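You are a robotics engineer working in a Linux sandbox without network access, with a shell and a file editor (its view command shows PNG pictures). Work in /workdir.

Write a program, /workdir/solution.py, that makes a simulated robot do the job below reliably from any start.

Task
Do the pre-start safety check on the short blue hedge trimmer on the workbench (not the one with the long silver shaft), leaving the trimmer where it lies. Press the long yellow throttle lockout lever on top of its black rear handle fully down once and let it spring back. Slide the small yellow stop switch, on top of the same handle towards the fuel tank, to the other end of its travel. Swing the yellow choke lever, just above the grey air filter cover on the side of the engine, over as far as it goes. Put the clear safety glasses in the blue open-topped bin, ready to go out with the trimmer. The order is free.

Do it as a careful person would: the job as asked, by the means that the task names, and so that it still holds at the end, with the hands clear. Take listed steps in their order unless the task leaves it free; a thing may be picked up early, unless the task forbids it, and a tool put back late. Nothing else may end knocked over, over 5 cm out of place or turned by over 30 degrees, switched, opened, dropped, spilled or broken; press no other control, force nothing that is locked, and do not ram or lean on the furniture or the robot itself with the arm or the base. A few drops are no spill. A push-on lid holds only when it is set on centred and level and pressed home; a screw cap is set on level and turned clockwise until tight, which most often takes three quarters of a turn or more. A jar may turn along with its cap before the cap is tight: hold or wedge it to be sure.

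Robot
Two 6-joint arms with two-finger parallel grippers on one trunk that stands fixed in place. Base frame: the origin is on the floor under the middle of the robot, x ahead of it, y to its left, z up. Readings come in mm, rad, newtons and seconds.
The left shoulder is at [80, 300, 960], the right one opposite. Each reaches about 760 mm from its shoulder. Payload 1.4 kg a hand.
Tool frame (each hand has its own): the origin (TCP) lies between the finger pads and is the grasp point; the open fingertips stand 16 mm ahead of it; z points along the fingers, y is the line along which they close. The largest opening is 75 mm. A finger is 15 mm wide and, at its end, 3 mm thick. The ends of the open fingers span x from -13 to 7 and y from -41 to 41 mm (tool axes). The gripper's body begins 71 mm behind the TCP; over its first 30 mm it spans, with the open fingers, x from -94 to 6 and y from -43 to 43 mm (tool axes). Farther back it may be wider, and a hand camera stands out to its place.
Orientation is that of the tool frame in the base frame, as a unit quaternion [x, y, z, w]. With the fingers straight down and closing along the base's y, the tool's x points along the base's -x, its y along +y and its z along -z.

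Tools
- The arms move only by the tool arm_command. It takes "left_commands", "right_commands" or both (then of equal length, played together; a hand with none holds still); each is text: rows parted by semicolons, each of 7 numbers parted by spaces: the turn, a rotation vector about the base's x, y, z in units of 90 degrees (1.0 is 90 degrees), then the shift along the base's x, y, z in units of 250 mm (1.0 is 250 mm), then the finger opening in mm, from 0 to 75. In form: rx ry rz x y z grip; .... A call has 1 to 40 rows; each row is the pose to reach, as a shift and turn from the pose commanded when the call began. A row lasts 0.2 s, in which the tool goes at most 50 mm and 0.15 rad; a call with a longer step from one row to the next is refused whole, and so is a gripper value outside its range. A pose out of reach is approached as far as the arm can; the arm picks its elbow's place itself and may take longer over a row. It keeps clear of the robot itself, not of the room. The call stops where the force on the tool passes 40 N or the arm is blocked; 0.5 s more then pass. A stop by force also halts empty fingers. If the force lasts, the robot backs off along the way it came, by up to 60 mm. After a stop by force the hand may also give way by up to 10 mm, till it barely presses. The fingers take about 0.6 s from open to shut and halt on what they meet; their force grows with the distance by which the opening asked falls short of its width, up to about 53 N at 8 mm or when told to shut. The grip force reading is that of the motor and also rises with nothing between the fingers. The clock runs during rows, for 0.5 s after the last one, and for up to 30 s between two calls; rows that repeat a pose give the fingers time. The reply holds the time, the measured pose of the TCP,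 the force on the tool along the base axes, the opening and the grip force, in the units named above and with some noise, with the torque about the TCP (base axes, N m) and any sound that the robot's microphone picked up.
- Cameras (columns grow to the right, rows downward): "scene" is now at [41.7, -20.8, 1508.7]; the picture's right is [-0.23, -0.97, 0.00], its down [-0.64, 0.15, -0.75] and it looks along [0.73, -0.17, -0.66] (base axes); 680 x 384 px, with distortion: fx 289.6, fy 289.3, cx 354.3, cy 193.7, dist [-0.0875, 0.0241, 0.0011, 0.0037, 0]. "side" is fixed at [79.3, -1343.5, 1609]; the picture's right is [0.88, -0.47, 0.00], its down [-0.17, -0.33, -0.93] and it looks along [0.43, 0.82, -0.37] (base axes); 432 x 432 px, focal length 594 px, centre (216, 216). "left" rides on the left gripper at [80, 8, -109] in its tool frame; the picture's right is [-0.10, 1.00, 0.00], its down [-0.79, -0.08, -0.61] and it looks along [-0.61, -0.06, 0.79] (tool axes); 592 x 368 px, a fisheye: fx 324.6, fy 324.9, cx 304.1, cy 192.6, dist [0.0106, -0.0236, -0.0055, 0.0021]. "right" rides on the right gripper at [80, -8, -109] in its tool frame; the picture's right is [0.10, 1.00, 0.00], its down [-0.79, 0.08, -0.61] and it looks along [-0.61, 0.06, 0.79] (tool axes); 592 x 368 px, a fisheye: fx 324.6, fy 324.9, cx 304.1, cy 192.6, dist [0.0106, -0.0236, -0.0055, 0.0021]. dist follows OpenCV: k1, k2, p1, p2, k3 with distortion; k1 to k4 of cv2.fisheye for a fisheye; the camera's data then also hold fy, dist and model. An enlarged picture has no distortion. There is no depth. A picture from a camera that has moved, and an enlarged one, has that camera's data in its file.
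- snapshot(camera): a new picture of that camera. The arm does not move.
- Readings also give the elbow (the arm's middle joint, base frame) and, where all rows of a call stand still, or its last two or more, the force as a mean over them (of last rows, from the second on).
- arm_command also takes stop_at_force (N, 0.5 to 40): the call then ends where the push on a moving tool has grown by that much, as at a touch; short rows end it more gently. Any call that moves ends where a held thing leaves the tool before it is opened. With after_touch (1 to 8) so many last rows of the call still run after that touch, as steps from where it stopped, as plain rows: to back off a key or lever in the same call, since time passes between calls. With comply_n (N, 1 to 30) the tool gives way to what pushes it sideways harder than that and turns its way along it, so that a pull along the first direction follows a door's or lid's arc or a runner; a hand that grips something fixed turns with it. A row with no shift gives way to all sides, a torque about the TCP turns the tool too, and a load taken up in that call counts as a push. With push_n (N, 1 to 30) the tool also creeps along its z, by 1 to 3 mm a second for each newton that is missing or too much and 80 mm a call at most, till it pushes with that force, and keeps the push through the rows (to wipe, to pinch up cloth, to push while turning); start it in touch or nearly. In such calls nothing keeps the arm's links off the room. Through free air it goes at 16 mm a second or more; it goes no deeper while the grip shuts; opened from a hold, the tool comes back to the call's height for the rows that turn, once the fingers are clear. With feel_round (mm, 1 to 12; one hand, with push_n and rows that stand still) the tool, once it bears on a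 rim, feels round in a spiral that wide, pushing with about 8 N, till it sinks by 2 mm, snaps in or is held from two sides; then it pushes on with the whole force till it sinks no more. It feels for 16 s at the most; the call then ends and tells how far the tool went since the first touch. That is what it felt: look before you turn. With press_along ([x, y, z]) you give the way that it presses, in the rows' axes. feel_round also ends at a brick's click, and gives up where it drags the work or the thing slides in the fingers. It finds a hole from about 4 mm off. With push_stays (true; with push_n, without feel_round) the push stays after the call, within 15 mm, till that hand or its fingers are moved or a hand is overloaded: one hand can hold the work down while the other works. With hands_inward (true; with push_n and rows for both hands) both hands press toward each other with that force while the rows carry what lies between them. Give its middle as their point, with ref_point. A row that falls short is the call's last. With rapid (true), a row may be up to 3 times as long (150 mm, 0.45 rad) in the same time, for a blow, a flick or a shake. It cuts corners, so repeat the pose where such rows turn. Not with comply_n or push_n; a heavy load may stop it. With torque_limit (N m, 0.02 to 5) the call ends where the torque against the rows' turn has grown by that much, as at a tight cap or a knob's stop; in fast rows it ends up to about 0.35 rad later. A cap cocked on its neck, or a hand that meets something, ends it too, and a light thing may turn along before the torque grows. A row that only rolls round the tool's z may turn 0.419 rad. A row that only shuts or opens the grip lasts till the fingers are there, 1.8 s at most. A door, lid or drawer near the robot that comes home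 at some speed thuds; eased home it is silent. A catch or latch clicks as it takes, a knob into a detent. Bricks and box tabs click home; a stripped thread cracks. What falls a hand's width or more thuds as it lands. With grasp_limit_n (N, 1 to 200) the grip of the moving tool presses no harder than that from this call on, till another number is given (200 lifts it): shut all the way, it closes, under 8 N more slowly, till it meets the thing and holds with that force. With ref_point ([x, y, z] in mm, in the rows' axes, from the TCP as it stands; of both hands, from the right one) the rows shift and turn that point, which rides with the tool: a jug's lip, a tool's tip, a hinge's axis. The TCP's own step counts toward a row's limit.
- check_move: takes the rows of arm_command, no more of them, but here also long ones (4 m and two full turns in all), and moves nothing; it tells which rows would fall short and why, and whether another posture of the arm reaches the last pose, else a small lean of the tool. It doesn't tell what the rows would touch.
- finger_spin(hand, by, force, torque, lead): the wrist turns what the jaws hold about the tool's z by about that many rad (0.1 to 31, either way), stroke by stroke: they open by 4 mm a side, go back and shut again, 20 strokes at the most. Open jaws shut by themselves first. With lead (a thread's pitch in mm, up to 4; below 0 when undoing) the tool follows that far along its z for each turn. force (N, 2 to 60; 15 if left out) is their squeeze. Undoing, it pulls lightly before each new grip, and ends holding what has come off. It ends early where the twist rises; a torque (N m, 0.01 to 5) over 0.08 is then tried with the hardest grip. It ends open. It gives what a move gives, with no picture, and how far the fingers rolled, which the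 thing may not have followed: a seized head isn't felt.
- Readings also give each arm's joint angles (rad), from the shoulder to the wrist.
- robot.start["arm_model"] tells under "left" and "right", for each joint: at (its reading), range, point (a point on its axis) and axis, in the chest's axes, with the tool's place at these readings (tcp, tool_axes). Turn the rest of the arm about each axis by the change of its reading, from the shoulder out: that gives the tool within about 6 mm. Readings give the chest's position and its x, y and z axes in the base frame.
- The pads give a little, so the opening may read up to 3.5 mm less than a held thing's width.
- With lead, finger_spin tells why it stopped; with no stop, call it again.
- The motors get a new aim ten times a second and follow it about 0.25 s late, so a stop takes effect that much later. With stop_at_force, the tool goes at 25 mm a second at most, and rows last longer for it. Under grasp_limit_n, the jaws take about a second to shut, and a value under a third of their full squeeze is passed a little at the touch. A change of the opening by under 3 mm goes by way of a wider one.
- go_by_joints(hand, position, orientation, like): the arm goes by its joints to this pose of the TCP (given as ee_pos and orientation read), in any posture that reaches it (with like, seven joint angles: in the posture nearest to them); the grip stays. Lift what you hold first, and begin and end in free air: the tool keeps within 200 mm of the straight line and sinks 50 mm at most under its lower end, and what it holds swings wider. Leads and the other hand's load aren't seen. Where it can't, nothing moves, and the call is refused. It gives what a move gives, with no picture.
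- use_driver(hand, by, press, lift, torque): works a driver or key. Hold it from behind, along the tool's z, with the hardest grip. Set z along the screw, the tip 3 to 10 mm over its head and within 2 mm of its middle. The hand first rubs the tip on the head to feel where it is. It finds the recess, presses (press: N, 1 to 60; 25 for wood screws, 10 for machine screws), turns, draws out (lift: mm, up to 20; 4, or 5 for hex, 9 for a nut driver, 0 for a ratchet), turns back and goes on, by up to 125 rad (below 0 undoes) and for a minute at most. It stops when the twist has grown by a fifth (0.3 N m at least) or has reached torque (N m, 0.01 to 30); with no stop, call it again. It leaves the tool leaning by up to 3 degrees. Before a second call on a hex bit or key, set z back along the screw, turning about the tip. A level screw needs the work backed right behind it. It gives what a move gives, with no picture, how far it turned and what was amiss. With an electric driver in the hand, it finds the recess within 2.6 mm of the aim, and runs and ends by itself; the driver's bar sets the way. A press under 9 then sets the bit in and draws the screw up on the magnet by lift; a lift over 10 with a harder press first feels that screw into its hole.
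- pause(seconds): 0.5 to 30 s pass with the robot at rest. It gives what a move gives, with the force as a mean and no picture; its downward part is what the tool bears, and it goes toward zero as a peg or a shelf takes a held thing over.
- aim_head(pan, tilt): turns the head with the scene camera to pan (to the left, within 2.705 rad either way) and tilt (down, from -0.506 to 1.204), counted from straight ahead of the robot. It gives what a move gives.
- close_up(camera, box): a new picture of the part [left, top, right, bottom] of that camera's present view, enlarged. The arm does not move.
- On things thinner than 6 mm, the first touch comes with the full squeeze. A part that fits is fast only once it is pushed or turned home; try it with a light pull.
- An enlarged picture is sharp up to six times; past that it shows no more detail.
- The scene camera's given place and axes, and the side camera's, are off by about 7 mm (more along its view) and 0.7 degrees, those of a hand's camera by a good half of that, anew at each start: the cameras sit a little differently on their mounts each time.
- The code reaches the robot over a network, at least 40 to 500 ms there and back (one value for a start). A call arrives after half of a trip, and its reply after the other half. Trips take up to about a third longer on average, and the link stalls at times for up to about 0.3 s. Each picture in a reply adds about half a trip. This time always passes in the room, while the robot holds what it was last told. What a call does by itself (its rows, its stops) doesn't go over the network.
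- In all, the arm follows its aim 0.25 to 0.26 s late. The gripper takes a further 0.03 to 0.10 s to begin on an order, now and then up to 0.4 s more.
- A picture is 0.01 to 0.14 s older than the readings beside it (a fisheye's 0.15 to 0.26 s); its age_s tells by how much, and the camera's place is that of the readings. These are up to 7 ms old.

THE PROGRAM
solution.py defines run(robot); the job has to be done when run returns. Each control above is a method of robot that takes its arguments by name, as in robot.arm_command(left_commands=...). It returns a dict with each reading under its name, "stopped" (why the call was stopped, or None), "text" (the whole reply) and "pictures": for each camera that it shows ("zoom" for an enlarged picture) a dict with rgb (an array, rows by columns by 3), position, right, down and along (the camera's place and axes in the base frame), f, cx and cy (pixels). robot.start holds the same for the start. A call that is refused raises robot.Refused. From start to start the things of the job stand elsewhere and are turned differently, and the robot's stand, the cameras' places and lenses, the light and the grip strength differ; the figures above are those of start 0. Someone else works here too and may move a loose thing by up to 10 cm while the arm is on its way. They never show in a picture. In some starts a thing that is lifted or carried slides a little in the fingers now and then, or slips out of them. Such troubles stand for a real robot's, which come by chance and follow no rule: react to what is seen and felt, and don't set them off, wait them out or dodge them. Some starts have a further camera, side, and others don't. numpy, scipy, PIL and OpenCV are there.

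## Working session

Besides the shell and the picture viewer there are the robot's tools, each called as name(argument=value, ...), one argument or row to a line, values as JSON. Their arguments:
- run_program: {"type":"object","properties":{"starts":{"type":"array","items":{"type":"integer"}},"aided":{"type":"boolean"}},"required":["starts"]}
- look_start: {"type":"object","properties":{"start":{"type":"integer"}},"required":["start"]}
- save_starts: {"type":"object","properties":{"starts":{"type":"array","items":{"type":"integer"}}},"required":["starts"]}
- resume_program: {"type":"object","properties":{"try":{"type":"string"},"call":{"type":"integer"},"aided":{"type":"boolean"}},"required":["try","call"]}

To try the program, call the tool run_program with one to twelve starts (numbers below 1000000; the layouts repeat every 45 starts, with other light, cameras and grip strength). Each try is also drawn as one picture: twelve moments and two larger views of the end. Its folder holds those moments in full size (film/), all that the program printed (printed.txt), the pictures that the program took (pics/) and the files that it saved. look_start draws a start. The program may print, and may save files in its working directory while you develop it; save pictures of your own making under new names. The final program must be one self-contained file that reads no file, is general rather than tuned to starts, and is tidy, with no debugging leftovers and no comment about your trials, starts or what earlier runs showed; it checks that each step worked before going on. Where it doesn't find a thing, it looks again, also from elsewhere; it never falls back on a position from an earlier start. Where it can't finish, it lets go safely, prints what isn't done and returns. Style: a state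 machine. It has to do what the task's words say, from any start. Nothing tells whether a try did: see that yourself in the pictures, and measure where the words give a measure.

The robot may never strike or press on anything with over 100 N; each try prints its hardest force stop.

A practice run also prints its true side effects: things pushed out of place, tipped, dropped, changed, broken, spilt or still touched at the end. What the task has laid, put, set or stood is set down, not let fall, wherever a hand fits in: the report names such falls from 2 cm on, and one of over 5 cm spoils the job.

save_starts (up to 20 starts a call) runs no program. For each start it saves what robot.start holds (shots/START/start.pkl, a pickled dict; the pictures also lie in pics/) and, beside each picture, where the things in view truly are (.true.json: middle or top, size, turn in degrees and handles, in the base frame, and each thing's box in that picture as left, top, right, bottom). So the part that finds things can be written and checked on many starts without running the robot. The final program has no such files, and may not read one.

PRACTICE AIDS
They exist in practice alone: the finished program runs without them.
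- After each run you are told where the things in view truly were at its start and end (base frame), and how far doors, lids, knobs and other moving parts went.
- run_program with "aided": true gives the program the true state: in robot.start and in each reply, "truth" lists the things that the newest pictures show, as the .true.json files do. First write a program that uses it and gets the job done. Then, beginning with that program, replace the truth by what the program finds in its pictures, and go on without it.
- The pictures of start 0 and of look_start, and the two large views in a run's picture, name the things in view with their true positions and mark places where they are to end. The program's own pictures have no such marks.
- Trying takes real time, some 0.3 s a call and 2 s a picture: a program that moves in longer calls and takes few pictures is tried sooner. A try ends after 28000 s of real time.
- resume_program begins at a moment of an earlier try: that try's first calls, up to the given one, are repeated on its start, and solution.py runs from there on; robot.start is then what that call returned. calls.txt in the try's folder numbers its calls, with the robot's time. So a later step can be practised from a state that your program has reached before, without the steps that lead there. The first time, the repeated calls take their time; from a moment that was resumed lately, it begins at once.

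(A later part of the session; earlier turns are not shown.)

View /workdir/runs/059_start341/film.png

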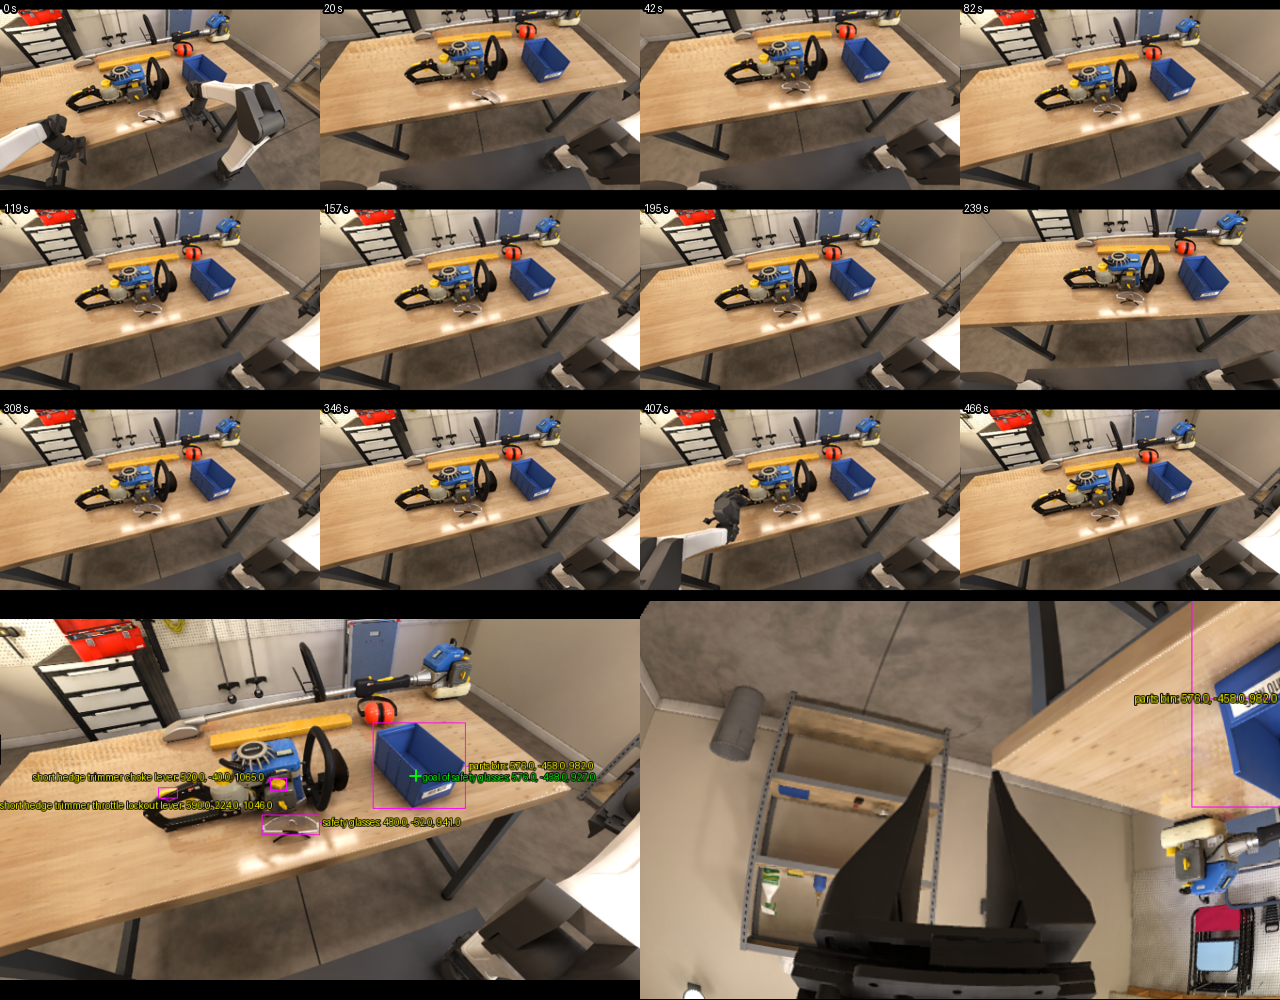

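```bash
cd /workdir; sed -n 794,856p solution.py; cat dev/src/38_plan.py
```

```text
    def move(self, *goals, step=35, hold=0, **options):
        """Straight through the goals, at most `step` mm a row."""
        if not all(np.isfinite(goal.p).all() for goal in goals):
            raise Trouble(f"the place is out of the {self.side} arm's reach")
        self.play(rows_through(self.pose, goals + goals[-1:] * hold, step), **options)

    def set_fingers(self, grip, force=200):
        self.move(self.pose, grip=grip, hold=3, grasp_limit_n=force)

    def mark(self):
        """Notes this pose as a step on the way out of a tight place."""
        if not self.trail:
            self.aim = self.pose
        self.trail.append(self.aim)

    def steer(self, *goals, step=12):
        """As move, after a mark: any push that has built up since then is taken off on the way."""
        self.pose = self.aim
        self.move(*goals, step=step)

    def retrace(self):
        """Goes back through the noted poses."""
        if self.trail:
            way, self.trail = self.trail[::-1], []
            self.steer(*way)

    def path(self, *postures):
        """The tool's poses on the way through the postures, evenly by the joints."""
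        q = [self.posture_at(self.pose)]
        for goal in np.array(postures, float):
            coarse = self.forward(np.linspace(q[-1], goal, 9))[0]
            count = 8 * max(rows_needed(coarse[i], coarse[i + 1], 38) for i in range(8))
            q += list(np.linspace(q[-1], goal, int(np.ceil(count - 1e-3)) + 1)[1:])
        return self.forward(np.array(q[1:] or q))[0]

    def mask(self, view):
        """Marks blind what the hand and the forearm may hide in another camera's picture."""
        centres, radii = self.spheres(self.pose, self.gap)
        for pixel, size in zip(view.project(centres), (radii + 22) * view.pixels_per_mm(centres)):
            cv2.circle(view.blind, pixel.astype(int).tolist(), int(size), 1, -1)

    def look(self):
        self.view = self.view_from(self.robot.snapshot(camera=self.side), self.side)
        return self.view

    def zoom(self, point, width):
        """An enlarged part of the last view, about `width` mm wide, round the point."""
        return self.view_from(self.robot.close_up(camera=self.side, box=self.view.box_round(point, width)), "zoom")

    def view_from(self, reply, name):
        """A picture from the hand's camera, with the part that the hand covers marked blind."""
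        LAST["truth"] = reply.get("truth", [])  #DEV
        view = View(reply["pictures"][name])
        view.eye = view.eye + self.pose.R @ self.camera_shift
        mask_hand(view, self.pose, self.gap)
        return view


def mask_hand(view, tool, gap):
    finger = vec([7, 0, 16], [-5, 0, 16], [7, 3, 16], [7, 11, -15], [7, 0, -50], [7, 30, -50],
                 [-75, 0, -50], [-75, 30, -50])
    parts = [(finger + [0, gap / 2, 0]) * [1, side, 1] for side in (-1, 1)]


# ---------------------------------------------------------------- planning the glasses' way
#
# A "room" is a list of (pose, boxes) to keep clear of. A "load" is the glasses' pose in the tool frame.

GROUND = vec([-2000, 2000, -2000, 2000, -500, 0])
BENCH = Pose(np.eye(3), BENCH_Z * UP), GROUND
EMPTY_GAP = 1.2
STAND_OFF = 70                  # how far back the hand first looks at the glasses
LIFTS = (12, 30, 55, 90, 130)   # the heights at which the way into the bin is checked for room
HOVERS = (195, 145, 95, 45)     # and those at which the hand stops on it to look
SLANTS = np.vstack([grid_of((0, -10, 10, -20, 20, -30, 30, -38, 38), [0]),    # how far the fingers may lean and twist
                    grid_of((0, -15, 15), (-25, 25))])                        # off the lens that they are to grip
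GRIPS = {    # for each of the RESTS: where along the lens to grip, how far down the fingers, and how wide they open
    0: ((0, 16, 30, 41, 48), -6, 26), 180: ((28, 36, 44), -6, 26), 90: ((44, 50), 8, 64), -90: ((28, 36, 44), -4, 64)}


def clearance(room, centres, radii):
    gaps = [(box_distance(place.local(centres), boxes) - radii).min(-1) for place, boxes in room]
    return np.nan_to_num(np.min(gaps, 0), nan=-100)


def shortfall(value, needed, liked):
    """A cost that is mild below what is liked and steep below what is needed."""
    return 0.6 * np.maximum(liked - value, 0) + 20 * np.maximum(needed - value, 0)


@functools.cache
def grips(rest):
    """Ways to grip the glasses from above: across the upper edge of a standing lens, or by both edges of a lying one.

    Returns the hand's poses in their frame, each at all SLANTS, and their costs: the fingers should have room, and
    should not tip the glasses far back as they shut, which would prise the temples open on the bench."""
    places, depth, gap = GRIPS[rest]
    x, flip, dip = grid_of(np.unique(np.outer(places, [-1, 1])), (0, 180), range(30, 109, 6)).T[..., None]
    brow, standing = BROW[np.abs(BROW[:, 0] - x).argmin(1), None], rest % 180 == 0
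    edge = brow[..., :3] + UP * ((lens_foot(x) - brow[..., 2]) * abs(rest) / 180)[..., None]
    level = turn("z", standing * bearing(brow[..., 3:])) @ turn("x", -rest) @ turn("z", flip)
    axes = level @ turn("z", SLANTS[:, 1]) @ turn("x", SLANTS[:, 0]) @ turn("y", 90 + dip)
    hands = Pose(axes, edge + 10 * axes[:, :1, :, 2] - axes @ vec((depth - 9) / 3, 0, depth + 10))
    between = hands.local(np.vstack([BROW[:, :3], LENS_FOOT] if standing else [BROW[:, :3], LENS_FOOT, BEHIND_LENS]))
    room = np.maximum(outside_fingers(between, gap), gap / 2 - np.abs(between[..., 1])).min(-1) - 2
    if standing:
        room = np.minimum(room, outside_fingers(hands.local(BEHIND_LENS), gap).min(-1) - 3)
    tipped = -elevation((hands @ hands[:, :1].inverse()).R[..., 1]) * (rest == 0)
    return hands, 3 * shortfall(room, 3, 9) + 0.015 * norm(SLANTS) ** 2 + 0.05 * np.abs(x) + 3 * np.maximum(tipped - 10, 0)


def held_off(hands, distance, up=UP):
    """The poses drawn back along the fingers and somewhat upwards, within the plane between them."""
    return hands.shifted(distance * apply(hands.R, unit(unit(up @ hands.R * [1, 0, 1]) - 1.5 * UP)))


def bench_edge(view, trimmer):
    """A frame on the bench's front edge, with x inwards: the innermost long line at which the light drops."""
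    offset, yaw = grid_of(range(-420, -110, 4), span(20, 1)).T
    frames = Pose(turn("z", trimmer.yaw + yaw), trimmer(np.outer(offset, [1, 0, 0])))
    inner, outer = (view.project(frames(grid_of([x], range(-700, 300, 16), [0]))) for x in (6, -6))
    shade = np.log(view.rgb[..., 0] + 10)
    drop = (np.clip(sample(shade, inner) - sample(shade, outer), -0.3, 0.3) * view.shows(outer)).mean(1)
    note("edge", offset[np.flatnonzero(drop >= 0.85 * drop.max())[-1]], drop.max().round(2))  #DEV
    return frames[np.flatnonzero(drop >= 0.85 * drop.max())[-1]]


def free_spots(edge, room, glasses):
    """Other poses for the glasses on the bench, safely away from its edge and clear of the things on it."""
    inwards, along, yaw = grid_of(range(50, 230, 15), span(420, 30), range(0, 360, 15)).T
    middle, turns = glasses(GLASSES_MIDDLE) * [1, 1, 0] + BENCH_Z * UP, turn("z", yaw)
    places = edge(np.c_[inwards, edge.local(middle)[1] + along, 0 * along])
    spots = Pose(turns @ glasses.R, places + turns @ (glasses.p - middle))
    points = spots(GLASSES[::2])
    return spots[(edge.local(points)[..., 0].min(1) > 10) & (clearance(room[1:], points, 0) > 30)]


def way_out(arm, room, edge, hand, load):
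    """The level shift that draws the gripped glasses out from under or beside things, so that they can be lifted."""
    shifts = grid_of(span(60, 6), span(60, 6), [0])
    hands = hand.shifted(shifts)
    way = [arm.raised(hands, height) for height in LIFTS]
    load_gap = np.min([clearance(room[1:], pose(load(GLASSES)), 0) for pose in way], 0)
    hand_gap = np.min([clearance(room[1:], *arm.spheres(pose, 0)) for pose in way], 0)
    inwards = edge.local(hands(load(GLASSES_MIDDLE)))[:, 0]
    costs = (norm(shifts) + 3 * np.maximum(25 - load_gap, 0) + 2 * np.maximum(30 - inwards, 0)
             + shortfall(hand_gap, 5, 12) + shortfall(arm.ease(hands), 3, 9))
    note("way out", shifts[costs.argmin()], load_gap[len(shifts) // 2].round(), load_gap[costs.argmin()].round(), hand_gap[costs.argmin()].round(), inwards[costs.argmin()].round())  #DEV
    return shifts[costs.argmin()]


class Transfer:
    """A plan to take the glasses to the bin, with the first of the arms.

    `grip` is the hand's pose in the glasses' frame and `release` that in the bin's frame. If no grip at their
    present place suits the bin, `stage` is the hand's pose for setting them down at a handier one; that may
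    fall to either arm. Poses of the hand like those that were `tried` before are avoided."""

    def __init__(self, arms, room, glasses, bin_pose, spots, tried):
        self.arm, self.room, self.bin_pose, self.tried = arms[0], room, bin_pose, tried
        self.rng = np.random.default_rng(len(tried))
        self.rest = min(RESTS, key=lambda rest: norm(turn("x", rest)[2] - glasses.R[2]))
        self.gap, self.stage = GRIPS[self.rest][2], None
        self.starts = self.hands_in_bin()
        hands, picking = grips(self.rest)[0], np.array([self.grip_costs(arm, glasses) for arm in arms])
        mover, (cost, chosen, self.release) = 0, self.best_release(picking[0].min(1))
        note("direct", round(min(cost, 1e4)), len(spots.p))  #DEV
        spots = spots[norm(spots.p - self.arm.base) < 640]
        if cost > 65 and len(spots.p):
            spots = spots[self.rng.permutation(len(spots.p))[:300]]
            setting = np.array([[self.grip_costs(arm, spot, 5) for spot in spots] for arm in arms])
            moving = picking.min(2)[:, None] + setting.min(3)    # by arm, spot and grip
            regripping = moving.min((0, 2))[:, None] + setting[0].min(2)
            staged, second, release = self.best_release(regripping.min(0))
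            note("staged", round(min(staged, 1e4)), describe(self.arm, room, None, bin_pose, hands[second, 0], hands[second, 0].inverse(), release) if release else "")  #DEV
            if staged < cost - 5:
                cost, spot = staged, regripping[:, second].argmin()
                mover, chosen = np.unravel_index(moving[:, spot].argmin(), moving[:, spot].shape)
                self.arm, self.stage = arms[mover], spots[spot] @ hands[chosen, setting[mover, spot, chosen].argmin()]
                note("stage", self.arm.side, spots[spot](GLASSES_MIDDLE).round(), round(spots[spot].yaw), self.arm.posture_at(self.stage).round())  #DEV
        if cost > 600:
            raise Trouble("there is no way to take the glasses to the bin")
        self.grip, self.load = hands[chosen, picking[mover, chosen].argmin()], hands[chosen, 0].inverse()
        self.release_cost = cost - picking[mover, chosen].min()
        note("plan", self.rest, round(cost), round(picking[mover, chosen].min()), describe(self.arm, room, glasses, bin_pose, self.grip, self.load, self.release or self.grip))  #DEV

    def grip_costs(self, arm, glasses, slants=None):
        """How tight it is to come to each of the grips and to lift the glasses, and how poorly they are seen."""
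        hands, costs = (table[:, :slants] for table in grips(self.rest))
        costs = np.where((costs < 50) & (arm.ease(glasses @ hands) > 0), costs, np.inf)
        near = np.isfinite(costs)
        if not near.any():
            return costs
        poses = glasses @ hands[near]
        way = [held_off(poses, distance) for distance in (0, 30, STAND_OFF)] + [arm.raised(poses, h) for h in (25, 55)]
        gap = np.min([clearance(self.room, *arm.spheres(pose, self.gap)) for pose in way], 0)
        eyes, lines = way[1](HAND_CAMERA), glasses(GLASSES_LINES)
        seen = arm.can_see(way[1].local(lines))
        for place, boxes in self.room:
            seen &= ~behind_boxes(place.local(eyes)[:, None], place.local(lines), boxes)
        costs[near] += (shortfall(gap, 5, 12) + shortfall(np.min([arm.ease(pose) for pose in way], 0), 3, 9)
                        + shortfall(arm.posture_at(poses)[:, 2], 38, 56) + shortfall(30 * seen.mean(1), 15, 27)
                        + shortfall(eyes[:, 2] - BENCH_Z, 40, 90)
                        + sum(40 * (norm(poses(HAND_CAMERA) - pose(HAND_CAMERA)) < 45) for pose in self.tried))
        return costs

    def hand_cost(self, hands):
        """How tight it is for the arm to come down to these poses in the bin; only at the end may it come close.

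        The fingers should be side by side there, or the glasses would stay lying on the lower one."""
        arm, poses = self.arm, self.bin_pose @ hands
        gaps = [clearance(self.room, *arm.spheres(arm.raised(poses, h), self.gap)) for h in (0, *LIFTS)]
        return (shortfall(gaps[0], 1, 3) + shortfall(np.min(gaps[1:], 0), 8, 16) + shortfall(arm.ease(poses), 5, 8)
                + shortfall(-np.abs(elevation(poses.R[..., 1])), -24, -10))

    def load_cost(self, hands, load):
        """Rates hands at these poses in the bin: the glasses should keep clear of the walls and lie as flat as can be.
        The more they stand on end, the longer before that pose they must touch the floor, so that they do not fall."""
        points = hands(load(GLASSES))
        low = points[..., 2].min(-1) - BIN_FLOOR
        propped = np.maximum(hands(load(GLASSES_MIDDLE))[..., 2] - GLASSES_MIDDLE[2] - BIN_FLOOR - low, 0)
        late = low + np.interp(propped, [8, 30], [-2, 12])
        fall = np.maximum(propped + np.maximum(low, 0) - 10, 0) * ramp(low, -12, 3)
        inside = (vec(70, 110) - np.abs(points[..., :2]).max(-2)).min(-1)
        return (0.6 * propped + 3 * fall + shortfall(late, -2, 0) + np.maximum(late, 0) + shortfall(inside, 5, 12)
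                + 0.5 * shortfall(elevation(hands.R @ load.R @ turn("x", self.rest)[2]), 5, 40))

    def hands_in_bin(self, count=80000):
        """A random choice of the poses that the hand can take in or just over the bin, and their costs."""
        arm, bin_pose = self.arm, self.bin_pose
        axes = turn("z", bearing(bin_pose.p - arm.base) - bin_pose.yaw)
        for axis, low, high in (("y", 90, 195), ("x", -55, 55), ("z", -110, 110)):
            axes = axes @ turn(axis, self.rng.uniform(low, high, count))
        hands = at_tip(axes, self.rng.uniform([-62, -110, 12], [62, 105, 135], (count, 3)))
        hands = hands[(arm.ease(bin_pose @ hands) > 4) & (np.abs(elevation(hands.R[..., 1])) < 26)][:9000]
        hands = hands[clearance(self.room, *arm.spheres(bin_pose @ hands, self.gap)) > 1][:2500]
        return hands, self.hand_cost(hands)

    def improved(self, hand, load, freedom=1.0):
        """Nudges the hand's pose in the bin towards the gentlest release; returns its cost and the pose."""
        for size in np.geomspace(freedom, 0.1, 12):
            noise = np.vstack([np.zeros(6), self.rng.normal(size=(120, 6)) * size])
            tries = at_tip(Rotation.from_rotvec(0.15 * noise[:, :3]).as_matrix() @ hand.R, hand(TIP) + 12 * noise[:, 3:])
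            lifted = [self.arm.raised(self.bin_pose @ tries, height)(load(GLASSES)) for height in LIFTS]
            walls = np.min([clearance([(self.bin_pose, BIN_WALLS)], points, 2) for points in lifted], 0)
            costs = self.hand_cost(tries) + self.load_cost(tries, load) + shortfall(walls, 4, 14)
            hand = tries[costs.argmin()]
        return costs.min(), hand

    def best_release(self, grip_costs):
        """Chooses a grip together with a release; returns their cost, the grip's number and the release."""
        (hands, tightness), loads = self.starts, grips(self.rest)[0][:, 0].inverse()
        rough = {grip: tightness + self.load_cost(hands, loads[grip]) for grip in np.flatnonzero(grip_costs < 200)}
        plans = [(np.inf, 0, None)]
        for grip in sorted(rough, key=lambda grip: grip_costs[grip] + rough[grip].min())[:10] if len(tightness) else ():
            cost, release = self.improved(hands[rough[grip].argmin()], loads[grip])
            plans.append((grip_costs[grip] + cost, grip, release))
        return min(plans, key=lambda plan: plan[0])

    def adapt(self, room, bin_pose, freedom):
        """Adapts the release to where the bin has been seen and to how the glasses sit in the fingers."""
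        self.room, self.bin_pose = room, bin_pose
        cost, self.release = self.improved(self.release, self.load, freedom)
        note("replan", round(cost), describe(self.arm, room, None, bin_pose, self.load.inverse(), self.load, self.release))  #DEV
        if cost > 500:
            raise Trouble("the glasses cannot be set down gently in the bin")

    def renew(self, room, bin_pose):
        """Finds a release for the present grip after the bin has been moved."""
        self.room, self.bin_pose = room, bin_pose
        hands, tightness = self.hands_in_bin()
        starts = [self.release, *hands[np.argsort(tightness + self.load_cost(hands, self.load))[:3]]]
        cost, self.release = min((self.improved(hand, self.load) for hand in starts), key=lambda plan: plan[0])
        note("renew", round(cost), round(self.release_cost), describe(self.arm, room, None, bin_pose, self.load.inverse(), self.load, self.release))  #DEV
        if cost > max(self.release_cost + 15, 45):
            raise Trouble("the grip does not suit the bin at its new place")

    def over_bin(self, height):
        return self.arm.raised(self.bin_pose @ self.release, height)
```

```bash
cd /workdir; cat dev/src/39_controls.py dev/src/50_job.py
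```

```text
# ---------------------------------------------------------------- the ways to the controls
#
# A route lists poses of the hand in the trimmer's frame, each with the tolerance to which it is to
# be met; the first one is in free air. `skew` turns the hand away from square for an easier reach.

LEVER_GAP, SWITCH_GAP, CHOKE_GAP = 62, 42, 75
RIGHT_TIP, CHOKE_HEIGHT = TIP - [0, CHOKE_GAP / 2, 0], 144
HANDLE_GAP = 34    # with the fingers shut on the handle and the lever down


def lever_route(skew):
    """The open fingers go over and under the handle, behind the trigger, to squeeze the lever down."""
    up = vec(0, 0.326, 0.946)
    axes = rotation(np.radians(skew) * up) @ tool_axes(0, 0, 71)
    end = Pose(axes, vec(3, 151, 133.3) - 21.5 * up).backed(16)
    return [(end.backed(100), None), (end.backed(30), vec(3, 2, 2)), (end, vec(2, 2, 2))]


def switch_route(skew):
    """One finger comes down behind the switch and one before the handle's end, to draw the two together."""
    axes = tool_axes(skew, 12, 15)
    over = at_tip(axes, vec(3, 72, 152))
    return [(over.shifted(turn("z", skew) @ [-63, 0, 8]), None), (over, vec(2, 2, 2)),
            (at_tip(axes, vec(3, 71.5, 139)), vec(2, 2, 1.5))]


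def choke_route(skew):
    """The right finger alone slips in between the lever's end and the plug lead."""
    axes = tool_axes(skew + 3, 15)
    steps = [([-135, -144, 172], None), ([-97, -146, 154], vec(6, 3, 3)),
             ([-82, -147.3, 146.5], vec(3.5, 1, 1.5)), ([-65.5, -147.6, CHOKE_HEIGHT], vec(2, 2, 1.5))]
    return [(Pose(axes, tip - axes @ RIGHT_TIP), tolerance) for tip, tolerance in steps]


ROUTES = {"lever": (lever_route, (0, -8, 8, -16, 16)), "switch": (switch_route, (0, -8, 8, -16, 16)),
          "choke": (choke_route, (0, -6, 8, 16))}


# ---------------------------------------------------------------- the job

class Job:
    """A state machine: each state is a method that returns the next one, or None at the end."""

    TASKS = {"glasses": "putting the safety glasses in the bin", "lever": "pressing the throttle lockout lever",
             "switch": "sliding the stop switch", "choke": "swinging the choke lever"}
    TRIES = 10       # for each task
    PATIENCE = 16    # troubles in all

    def __init__(self, robot):
        self.robot = robot
        self.arms = [Arm(robot, side) for side in ("left", "right")]
        self.head = Head(robot)
        self.trimmer, self.bin = Trimmer(), Bin()
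        self.glasses = Glasses(self.trimmer)
        self.done = dict.fromkeys(self.TASKS, False)
        self.tries, self.troubles = collections.Counter(), 0
        self.sighted = {}       # where each thing was found
        self.arm = None         # the arm at work
        self.edge = None        # a frame on the bench's front edge
        self.plan = None        # how it is to take the glasses to the bin
        self.grips_tried = []   # the hand's poses for picking them up so far
        self.taken_at = None    # where it picked them up, while it holds them

    # ---- states

    def stow(self):
        """Brings the hands up from in front of the bench."""
        self.trimmer.pose = self.trimmer.guess(self.head.view)
        for arm in self.arms:
            x, y, z = arm.pose.p
            arm.move(Pose(arm.pose.R, [x - 15, y, max(z, BENCH_Z + 90)]))
            arm.play(arm.path((arm.posture_at(arm.pose)[0], *FOLDED)))
        return self.survey

    def survey(self):
        """Rests the arms, finds the trimmer and reads how its switch and choke stand."""
        for arm in self.arms:
            self.clear_view(arm)
        self.arm = None
        self.head.face(self.work_area().mean(0))
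        if not self.find(self.trimmer, self.head, self.wide_views()):
            raise Trouble("the trimmer could not be found")
        self.done.update({name: self.trimmer.states[name] > 0.91 for name in ("switch", "choke")})
        return self.next_task

    def next_task(self):
        states = {"glasses": self.find_glasses, "lever": self.press_lever,
                  "switch": self.slide_switch, "choke": self.swing_choke}
        for task, state in states.items():
            if not self.done[task] and self.tries[task] < self.TRIES:
                self.tries[task] += 1
                note("TASK", task, self.tries[task])  #DEV
                return state
        return self.finish

    def find_glasses(self):
        glasses = self.glasses
        glasses.forget()
        if not self.find(self.bin, self.head, self.wide_views()):
            raise Trouble("the bin could not be found")
        if not self.find(glasses, self.head, self.close_views()):
            arm = self.take_up(self.arms_near(self.bin)[0])
            self.find(glasses, arm, self.hand_views(arm))
        if glasses.pose and not self.bin.holds(glasses.pose(GLASSES_MIDDLE)):
            return self.plan_glasses
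        return self.inspect_bin

    def plan_glasses(self):
        room, glasses = self.room(self.glasses), self.glasses.pose
        self.edge = bench_edge(self.head.face(glasses.p), self.trimmer.pose)
        spots = free_spots(self.edge, room, glasses)
        self.plan = Transfer(self.arms_near(self.bin), room, glasses, self.bin.pose, spots, self.grips_tried)
        self.take_up(self.plan.arm)
        return self.pick_glasses

    def pick_glasses(self):
        arm, glasses, plan = self.arm, self.glasses, self.plan
        planned, frame = glasses.pose @ plan.grip, turn("x", plan.rest)
        self.travel(arm, arm.posture_at(held_off(planned, STAND_OFF)), plan.gap)
        self.grips_tried.append(planned)
        self.look(glasses, plan.grip.p, 24)
        self.bring(glasses, held_off(plan.grip, 32, frame[2]), vec(6, 3.5, 4), frame=frame)
        self.bring(glasses, plan.grip, vec(6, 5, 4), step=10, frame=frame)
        arm.set_fingers(0, 15)
        note("gap", arm.gap)  #DEV
        if arm.gap < EMPTY_GAP:
            raise Trouble("the fingers missed the glasses")
        arm.trail, offset = [], arm.pose.p - planned.p
        self.taken_at = arm.pose.shifted(way_out(arm, plan.room, self.edge, planned, plan.load))
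        arm.move(arm.raised(self.taken_at, 10), arm.raised(self.taken_at, 55), step=12)
        self.check_load(arm.look())
        if not plan.stage:
            return self.carry_glasses
        self.set_down(plan.stage.shifted(offset))
        return self.survey

    def carry_glasses(self):
        """Takes the glasses to where the hand has a good view of the bin, keeping them over the bench if it can."""
        arm, plan = self.arm, self.plan
        hover = arm.posture_at(plan.over_bin(HOVERS[0]))

        def cost(pose):
            outside = max(0, 60 - self.edge.local(pose(plan.load.p))[0])
            return norm(arm.posture_at(pose) - hover) / 100 + outside / 150 - self.bin_framed(pose)

        self.check_load(self.view_bin(cost))
        self.aim_release(0.7)
        return self.place_glasses

    def place_glasses(self):
        """Comes down in steps, checking the glasses and the bin at each one."""
        arm, plan = self.arm, self.plan
        self.travel(arm, arm.posture_at(plan.over_bin(HOVERS[0])))
        for above, height in zip(HOVERS[:1] + HOVERS, HOVERS):
            arm.move(plan.over_bin(above), plan.over_bin(height), step=15)
            arm.mark()
            view = arm.look()
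            self.check_load(view)
            if self.bin_was_moved():
                arm.retrace()
                plan.renew(self.room(self.glasses), self.bin.pose)
                return self.carry_glasses
            if self.bin.track(view, 20):
                self.aim_release(0.3)
        self.let_go(plan.over_bin(HOVERS[-1]), plan.over_bin(-5))
        return self.inspect_bin

    def inspect_bin(self):
        """Looks into the bin, and again from elsewhere for the parts of its floor that were hidden."""
        self.take_up(self.arms_near(self.bin)[0])
        eyes = []

        def cost(pose):
            eye = pose(HAND_CAMERA)
            repeats = sum(norm(eye - earlier) < 100 for earlier in eyes)
            return repeats - self.bin.floor_seen(eye, *eyes) - self.bin_framed(pose) / (1 + 2 * len(eyes))

        for _ in range(3):
            view = self.view_bin(cost, 75)
            self.done["glasses"] = self.bin.shows_glasses(view)
            note(GLASSES_TRUE())  #DEV
            if self.done["glasses"]:
                return self.next_task
            eyes.append(view.eye)
        raise Trouble("the glasses are not seen in the bin")

    def press_lever(self):
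        arm, trimmer = self.approach("lever", LEVER_GAP), self.trimmer
        for force in (15, 25):
            arm.set_fingers(0, force)
            self.done["lever"] = abs(arm.gap - HANDLE_GAP) < 4 and not trimmer.lever_is_up(arm.look())
            note("gap", arm.gap, self.done["lever"], TRUE())  #DEV
            if self.done["lever"]:
                break
        arm.set_fingers(LEVER_GAP)
        arm.retrace()
        if not self.done["lever"]:
            raise Trouble("the lockout lever did not go all the way down")
        if not trimmer.lever_is_up(self.look(trimmer, PARTS["lever"][0].mean(0), 8)):
            raise Trouble("the lockout lever was not seen to spring back")
        return self.next_task

    def slide_switch(self):
        arm, trimmer = self.approach("switch", SWITCH_GAP), self.trimmer
        arm.set_fingers(0, 10)
        note("gap", arm.gap)  #DEV
        arm.set_fingers(SWITCH_GAP - 6)
        arm.retrace()
        view = self.look(trimmer, PARTS["switch"][0].mean(0), 8, unsure=["switch"])
        trimmer.states["switch"] = trimmer.state_of(view, "switch")
        self.done["switch"] = trimmer.states["switch"] > 0.8
        if not self.done["switch"]:
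            raise Trouble("the stop switch did not go all the way")
        return self.next_task

    def swing_choke(self):
        """Leans the finger on the lever's end and draws it outwards at an even height; the survey checks it."""
        arm, frame = self.approach("choke", CHOKE_GAP), self.trimmer.pose
        del arm.trail[1:]    # straight out afterwards, so as not to brush the lever back
        hooked = arm.pose.turned(rotation(np.radians(8) * frame.R[:, 0]), arm.pose(RIGHT_TIP))
        arm.move(hooked.shifted((30 - 12 * self.trimmer.states["choke"]) * frame.R[:, 1]), step=6)
        for x in range(-68, -97, -3):
            tip = frame.local(arm.pose(RIGHT_TIP))
            note("  push", tip.round(), arm.force.round())  #DEV
            push = np.clip([x - tip[0], 2, CHOKE_HEIGHT - tip[2]], [-5, 0, -3], [0, 2, 1])
            arm.move(arm.pose.shifted(frame.R @ push))
        arm.move(arm.pose.shifted(-15 * frame.R[:, 0]), step=8)
        arm.retrace()
        return self.survey

    def recover(self):
        """Lets go safely and backs away."""
        if self.arm:
            if self.arm.gap < EMPTY_GAP:
                self.taken_at = None
            if not self.taken_at and self.arm.grip == 0:
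                self.arm.set_fingers(min(75, self.arm.gap + 18))
            self.arm.retrace()
            if self.taken_at:
                self.set_down(self.taken_at)
        return self.survey if self.troubles < self.PATIENCE else self.finish

    def finish(self):
        if self.arm:
            self.travel(self.arm, self.arm.rests[0])
        return None

    def state_after(self, trouble):
        print(f"Trouble: {trouble}.")
        note("TROUBLE", trouble)  #DEV
        self.troubles += 1
        return self.recover if self.troubles < self.PATIENCE + 3 else None

    def report(self):
        undone = [words for task, words in self.TASKS.items() if not self.done[task]]
        print(f"Not done: {'; '.join(undone)}." if undone else "The whole job is done.")

    # ---- looking round

    def find(self, thing, camera, views):
        if any(thing.search(view, camera) for view in views):
            self.sighted[thing] = thing.pose
            return True
        return False

    def work_area(self):
        """Points round the trimmer and what lies near it, which the head should be able to see."""
        return self.trimmer.pose(grid_of([-200, 0], np.linspace(-650, 200, 8), [40]))

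    def wide_views(self):
        yield self.head.view
        for heading in (0, -45, 45, -80, 80):
            yield self.head.face(turn("z", heading) @ [650, 0, BENCH_Z])

    def bench_places(self):
        """Places all over the bench, starting from between the trimmer and the bin."""
        middle = (self.trimmer.pose.p + self.bin.pose.p) / 2 - 120 * self.trimmer.pose.R[:, 0]
        return [middle + self.trimmer.pose.R @ offset for offset in sorted(grid_of([0, 250], span(700, 350), [0]), key=norm)]

    def close_views(self):
        return (self.head.zoom(place, 620) for place in self.bench_places())

    def hand_views(self, arm):
        """Views of the nearer places from the hand, for what glare or clutter hides from the head."""
        for place in self.bench_places()[:4]:
            for pose in self.viewpoints(place, (45, 35, 55, 25), (380, 330, 440))[:1]:
                self.travel(arm, arm.posture_at(pose), 75)
                yield arm.look()

    def viewpoints(self, point, rises, distances, turns=(0,), rolls=(0,), squints=(0,)):
        """Poses in free air and easy reach from which the hand's camera shows the point beyond the fingertips,
        or with a squint to one side of them."""
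        arm, (rise, distance, aside, roll, squint) = self.arm, grid_of(rises, distances, turns, rolls, squints).T
        sight = tool_axes(bearing(point - arm.base) + aside, rise, roll)
        axes = sight @ turn("x", squint) @ turn("y", 20)
        poses = Pose(axes, point - distance[:, None] * sight[:, :, 2] - axes @ HAND_CAMERA)
        poses = poses[(arm.ease(poses) > 8) & (arm.posture_at(poses)[:, 2] > 42)]
        return poses[self.leeways(arm, poses).min(0) > 45]

    # ---- moving about

    def room(self, *without):
        return [BENCH] + [(thing.pose, thing.boxes) for thing in (self.trimmer, self.bin, self.glasses)
                          if thing.pose and thing not in without]

    def leeways(self, arm, poses):
        """How near the arm and its load come to each thing (rows) at each of the poses (columns)."""
        laden = arm is self.arm and self.taken_at
        centres, radii = arm.spheres(poses, 0 if laden else max(arm.gap, 40))
        if laden:
            centres, radii = np.hstack([centres, poses(self.plan.load(GLASSES))]), np.r_[radii, np.full(len(GLASSES), 2)]
        room = self.room(self.bin, self.glasses if laden else None)
        room += [(self.bin.pose, BIN_BLOCK)] if self.bin.pose else []
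        return np.array([clearance([item], centres, radii) for item in room])

    def travel(self, arm, posture, grip=None):
        """To the posture, by that one of several ways which best keeps clear of things."""
        ends = np.array([arm.posture_at(arm.pose), posture], float)
        if not np.isfinite(ends).all():
            raise Trouble(f"the place is out of the {arm.side} arm's reach")
        ways = [[*(ends - np.outer(lifts, np.eye(6)[1])), posture] for lifts in grid_of(*[[0, 8, 16, 28]] * 2)]
        if not self.taken_at:
            ways += [[(ends[1, 0], *FOLDED), posture], [*[(swing, *FOLDED) for swing in ends[:, 0]], posture]]

        def cost(path):
            return (np.maximum(60 - self.leeways(arm, path), 0) ** 2).sum() + 60 * len(path.p)

        best = min((arm.path(*way) for way in ways), key=cost)
        note("  travel", arm.side, len(best.p), self.leeways(arm, best).min(1).round())  #DEV
        arm.play(best, grip)

    def clear_view(self, arm):
        """Rests the arm where it hides least of the work from the head."""
        sights = np.linspace(self.head.view.eye, self.work_area(), 25)

        def hiding(posture):
            pose, joints = arm.forward(vec(*posture))
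            links = np.vstack([np.linspace(arm.base, joints[0], 4), arm.spheres(pose, 0)[0][::3]])
            return self.leeways(arm, pose).min() < 50, (norm(sights[:, :, None] - links).min((0, 2)) < 90).sum()

        self.rest(arm, min(arm.rests, key=hiding))

    def rest(self, arm, posture):
        if np.abs(arm.posture_at(arm.pose) - posture).max() > 5:
            self.travel(arm, posture)

    def arms_near(self, thing):
        return sorted(self.arms, key=lambda arm: norm(thing.pose.p - arm.base))

    def take_up(self, arm):
        """Makes this the arm at work and folds the other one aside."""
        if arm is not self.arm:
            other, = set(self.arms) - {arm}
            self.rest(other, other.rests[0])
            self.arm = arm
            ARM[0] = arm  #DEV
        if arm.camera_shift is None:
            self.calibrate(arm)
        return arm

    def calibrate(self, arm):
        """Holds the open hand up against the ceiling to find where its camera sits."""
        for swing in (0, 25, -25):
            self.travel(arm, (self.trimmer.pose.yaw + swing, *RAISED), 75)
            picture = self.robot.close_up(camera=arm.side, box=[174, 20, 434, 280])["pictures"]["zoom"]
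            shift = camera_shift(View(picture), arm.pose, arm.gap)
            note("shift", arm.side, shift if shift is None else shift.round(1))  #DEV
            if shift is not None and norm(shift) < 20:
                arm.camera_shift = shift
                return
        raise Trouble(f"the {arm.side} camera does not show the fingertips")

    # ---- working by the hand's camera

    def look(self, thing, target, reach=0, **options):
        view = self.arm.look()
        if not thing.track(view, target, reach, **options):
            raise Trouble(f"the {thing.name} could not be recognised from the hand")
        return view

    def bring(self, thing, goal, tolerance, step=15, frame=np.eye(3)):
        """Brings the hand to a pose in the thing's frame, correcting by sight; `frame` turns that to the tolerance's."""
        arm, strain = self.arm, np.zeros(3)

        def error(pose):
            return frame @ (goal(TIP) - thing.pose.local(pose(TIP)))

        arm.mark()
        for attempt in range(15):
            before = norm(error(arm.pose))
            pose = arm.pointing_at(thing.pose(goal(TIP)))
            if attempt == 0 or (np.abs(error(pose)) > 0.8 * tolerance).any():
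                pose = thing.pose @ goal
            q0, e0, lead0 = arm.posture_at(arm.pose), error(arm.pose), arm.lead  #DEV
            arm.move(pose, step=step)
            note("   bring", attempt, e0.round(), error(arm.pose).round(), "want", (arm.posture_at(pose) - q0).round(1), "got", (arm.posture_at(arm.pose) - q0).round(1), "lead", (arm.lead - lead0).round(1), arm.force.round())  #DEV
            strain = strain + error(arm.pose) if norm(error(arm.pose)) > 0.7 * before else np.zeros(3)
            if norm(strain) > 14:
                break
            if attempt % 3 == 2 or (np.abs(error(arm.pose)) < 0.8 * tolerance).all():
                self.look(thing, goal(TIP))
                if (np.abs(error(arm.pose)) < tolerance).all():
                    return
        raise Trouble(f"the hand could not be lined up with the {thing.name}")

    def approach(self, control, grip):
        """Takes the arm that reaches the control best along its route; returns that arm."""
        trimmer, (route_of, skews) = self.trimmer, ROUTES[control]

        def comfort(option):
            arm, skew = option
            ease = min(arm.ease(self.sighted[trimmer] @ pose) for pose, _ in route_of(skew))
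            return min(ease, 12) - abs(skew) / 3 + (arm is self.arm)

        arm, skew = max(itertools.product(self.arms, skews), key=comfort)
        note(control, arm.side, skew, round(comfort((arm, skew))))  #DEV
        route = route_of(skew)
        target = route[-1][0](TIP)
        if norm(self.take_up(arm).pose.p - trimmer.pose(target)) > 185:
            trimmer.pose, middle = self.sighted[trimmer], target * [1, 0.75, 0.85]
            for pose in self.viewpoints(trimmer.pose(middle), (20, 10, 30), (330, 380, 290, 450))[:1]:
                self.travel(arm, arm.posture_at(pose), grip)
                self.look(trimmer, middle, 45)
        self.travel(arm, arm.posture_at(trimmer.pose @ route[0][0]), grip)
        self.look(trimmer, target, 35)
        for pose, tolerance in route[1:]:
            self.bring(trimmer, pose, tolerance, step=max(6, min(15, norm(trimmer.pose(pose.p) - arm.pose.p) / 3)))
        return arm

    # ---- handling the glasses

    def view_bin(self, cost, grip=None):
        """A picture in which the hand has recognised the bin, from a viewpoint of low cost."""
        arm, middle = self.arm, self.bin.pose([0, 0, 45])
        poses = self.viewpoints(middle, range(20, 90, 8), (280, 320, 360, 410), span(45, 15), span(90, 30), span(25, 25))
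        costs = np.array([cost(pose) for pose in poses])
        for _ in range(min(4, len(costs))):
            pose = poses[costs.argmin()]
            note("  view", len(costs), costs.min().round(2), self.bin_framed(pose).round(2), arm.posture_at(pose).round())  #DEV
            self.travel(arm, arm.posture_at(pose), grip)
            view = arm.look()
            if self.bin.track(view, 110):
                return view
            costs += norm(poses(HAND_CAMERA) - pose(HAND_CAMERA)) < 100
        raise Trouble("the bin could not be recognised from the hand")

    def bin_framed(self, pose):
        """How much of the bin the hand's camera would show from there, past the fingers and their load."""
        edges = pose.local(self.bin.pose(BIN_EDGES[:, :3]))
        seen = self.arm.can_see(edges)
        if self.taken_at:
            seen &= ~behind_boxes(self.plan.load.local(HAND_CAMERA), self.plan.load.local(edges), Glasses.boxes)
        return seen.mean()

    def bin_was_moved(self):
        """Has the head look past the arm at the bin, and notes its place if that has changed."""
        before = self.sighted[self.bin]
        view = self.head.zoom(before(BIN_MIDDLE), 680)
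        self.arm.mask(view)
        pose, overlap, share = self.bin.fit(view, before, 100, span(24, 12))
        pose = grounded(view, self.bin.steadied(view, pose, before), np.zeros((1, 3)))
        moved = overlap > 0.7 and share > 0.55 and norm(pose(BIN_INSIDE) - before(BIN_INSIDE)).max() > 18
        log(self.bin, view, pose, f"watch {overlap:.2f}/{share:.2f} d={norm(pose(BIN_INSIDE) - before(BIN_INSIDE)).max():.0f} {moved}", True)  #DEV
        if moved:
            self.bin.pose = self.sighted[self.bin] = pose
        return moved

    def aim_release(self, freedom):
        """Adapts the plan to the bin as just seen. That looks tilted by as much as the hand is; the way to it is not."""
        seen, upright = self.bin.pose @ self.plan.release, turn("z", self.sighted[self.bin].yaw) @ self.bin.pose.R.T
        self.bin.pose = self.bin.pose.shifted(seen.turned(upright, self.arm.pose.p).p - seen.p)
        room = [(self.bin.pose, np.vstack([BIN_BOXES, GROUND])), (self.trimmer.pose, TRIMMER_BOXES)]
        self.plan.adapt(room, self.bin.pose, freedom)

    def check_load(self, view):
        """Makes sure that the glasses are still held, and sees how they sit in the fingers."""
        arm, glasses = self.arm, self.glasses
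        note("  load", arm.gap, GLASSES_TRUE())  #DEV
        if arm.gap < EMPTY_GAP:
            raise Trouble("the glasses slipped out of the fingers")
        glasses.pose = arm.pose @ self.plan.load
        if behind_boxes(self.bin.pose.local(view.eye), self.bin.pose.local(glasses.pose(GLASSES)), BIN_BOXES).mean() < 0.1:
            glasses.track_held(view, arm.pose)
            self.plan.load = arm.pose.inverse() @ glasses.pose

    def let_go(self, above, pose):
        """Sets the glasses down at the pose, and feels just over them that they do not hang on a finger."""
        arm = self.arm
        arm.move(above, step=15)
        for back, up in ((0, 48), (48, 0), (55, 25), (0, 0)):
            arm.steer(pose, step=8)
            note("release", (pose.p - arm.pose.p).round(1), arm.gap, arm.force); arm.look(); note(GLASSES_TRUE())  #DEV
            arm.set_fingers(self.plan.gap)
            if back or up:
                arm.steer(arm.raised(arm.pose.backed(back), up), step=10)
                arm.set_fingers(0, 15)
                note("gap", arm.gap)  #DEV
                if arm.gap < EMPTY_GAP:
                    break
        self.taken_at = None
        self.glasses.forget()
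        arm.retrace()

    def set_down(self, pose):
        """Sets the glasses down on the bench, with the hand at this pose."""
        arm = self.arm
        self.travel(arm, arm.posture_at(arm.raised(pose, 80)))
        arm.mark()
        self.let_go(arm.raised(pose, 45), arm.raised(pose, -4))


def run(robot):
    job = Job(robot)
    state = job.stow
    while state:
        try:
            state = state()
        except (Trouble, robot.Refused) as trouble:
            state = job.state_after(trouble)
    job.report()
```

```bash
cd /workdir/dev; ./nt.sh '059_start341' 60 | cut -c1-200; cat src/90_dev.py; cat pl1.py; cat nt.sh; cat ed.py
```

```text
== /workdir/runs/059_start341
TASK glasses 1|edge -216.0 0.29|direct 5 940|plan 0 5 5 x=-1 dip=60 lean=10 back=10 q=[30 13 98 39 -6 -30] -> fall=0 low=2 tilt=9 roll=-9 clear=9 q=[-17 39 61 47 -2 -19]| L4 g 0.91 j=13/2 tip=[-16 5 8
import pickle  #DEV
LOG = []; LAST = {}; ARM = [None]  #DEV
def note(*a):  #DEV
    if __name__ == "sol": print(*a)  #DEV
    else:  #DEV
        with open("notes.txt", "a") as f: print(*a, file=f)  #DEV
def TRUE():  #DEV
    return {t["name"].split()[-2]: t.get("now") for t in LAST.get("truth", []) if t["name"].split()[-2] in ("lockout", "stop", "choke", "throttle")}  #DEV
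def describe(arm, room, G, B, hand, load, rel):  #DEV
    pts = rel(load(GLASSES)); lean = np.degrees(norm(rotvec_of((hand @ load).R)))  #DEV
    return f"x={hand.p[0]:.0f} dip={np.degrees(np.arccos(abs(load.R[2, 0]))):.0f} fwd={load(GLASSES_MIDDLE)[0]:.0f} lean={lean:.0f} back={-elevation((hand @ load).R[:, 1]):.0f} q={G and arm.posture_at(G @ hand).round().astype(int).tolist()} -> fall={rel(load(GLASSES_MIDDLE))[2] - 28:.0f} low={pts[:, 2].min() - 3:.0f} tilt={np.degrees(np.arccos((rel @ load).R[2, 2])):.0f} roll={elevation(rel.R[:, 1]):.0f} clear={clearance(room, *arm.spheres(B @ rel, 26)):.0f} q={np.nan_to_num(arm.posture_at(B @ rel)).round().astype(int).tolist()}"  #DEV
def log(thing, view, pose, text, found, **more):  #DEV
    arm = ARM[0] if view.fisheye else None; extra = ""  #DEV
    if arm and thing.pose is not None:  #DEV
        d = thing.pose.inverse() @ pose; tip = pose.local(arm.pose(TIP))  #DEV
        extra = f"j={norm(d(tip) - tip):.0f}/{np.degrees(norm(rotvec_of(d.R))):.0f} tip={tip.round().astype(int)} gap={arm.gap:.0f}"  #DEV
    else: extra = f"{pose.p.round().astype(int)} {pose.yaw:.0f}"  #DEV
    note(f" L{len(LOG)} {thing.name[0]} {text}{'' if found else ' LOST'} {extra}", *(TRUE().values() if thing.name == 'trimmer' else ()))  #DEV
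    LOG.append(dict(name=thing.name, view={k: (cv2.imencode('.png', v.astype(np.uint8))[1] if k in ('rgb', 'blind') else v) for k, v in view.__dict__.items() if 'edges' not in k}, pose=(pose.R, pose.p), prior=thing.pose and (thing.pose.R, thing.pose.p), tool=arm and (arm.pose.R, arm.pose.p), gap=arm and arm.gap, states=dict(getattr(thing, 'states', {})), truth=LAST.get("truth"), found=found, **more))  #DEV
    if __name__ != "sol":  #DEV
        with open(f"log{(len(LOG) - 1) // 40}.pkl", "ab") as f: pickle.dump(LOG[-1], f)  #DEV
    LOG[-1] = None  #DEV
def GLASSES_TRUE(): return [(t["centre"], t.get("yaw"), t.get("tilt"), t.get("foot_top_z")) for t in LAST["truth"] if t["name"] in ("safety glasses", "parts bin")]  #DEV
from pl0 import tr,Rb,tp,time,sys
from sol import *
import os
rest=int(os.environ.get('REST',0))
for a in sys.argv[1:] or map(str,range(45)):
    s,*g=map(int,a.split(','))
    t0=time.time(); T=tr.truth(s); r=Rb(); r.start=tr.start(s); o,R,yaw=tr.frame(T); P=Pose(R,o); G=tp(T['safety glasses']); B=tp(T['parts bin'])
    if g: G=Pose(turn('z',g[2]),[*g[:2],920])
    G=resting(rest,G.p).turned(G.R,G.p); arms=[Arm(r,'right'),Arm(r,'left')]; room=[BENCH,(P,TRIMMER_BOXES),(B,BIN_BOXES)]
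    print(a,end=' ')
    try: Transfer(arms,room,G,B,free_spots(bench_edge(View(r.start['pictures']['scene']),P),room,G),[])
    except Trouble as e: print(e)
    if sys.argv[1:]: print(round(time.time()-t0,1))
#!/bin/bash
for d in /workdir/runs/$1; do echo "== $d"; sed '/TASK lever/q' $d/notes.txt | grep -v 'bring\|travel\|switch\|choke\| t [0-9]\|^ L[0-9]* b .*\] [-0-9]*$\|  load\|^shift\| rest \| up \[' | sed 's/ q=None//; s/\.0\([],]\)/\1/g; s/, (\[[5-8].*$//; s/ gap=[0-9]*//; s/  */ /g; s/^replan \([0-9]*\).*fall=\([-0-9]*\).*/re \1 f\2/; s/ fwd=[-0-9]*//; s/, / /g' | cut -c1-150 | head -${2:-60} | tr '\n' '|'; echo; done
def sub(path,a,b):
    path='/workdir/dev/src/'+path; s=open(path).read(); assert s.count(a)==1,(path,a,s.count(a)); open(path,'w').write(s.replace(a,b))
def cut(path,a,b,new):
    path='/workdir/dev/src/'+path; s=open(path).read(); assert s.count(a)==1,(path,a,s.count(a)); i=s.index(a); j=s.index(b,i); open(path,'w').write(s[:i]+new+s[j:])
```

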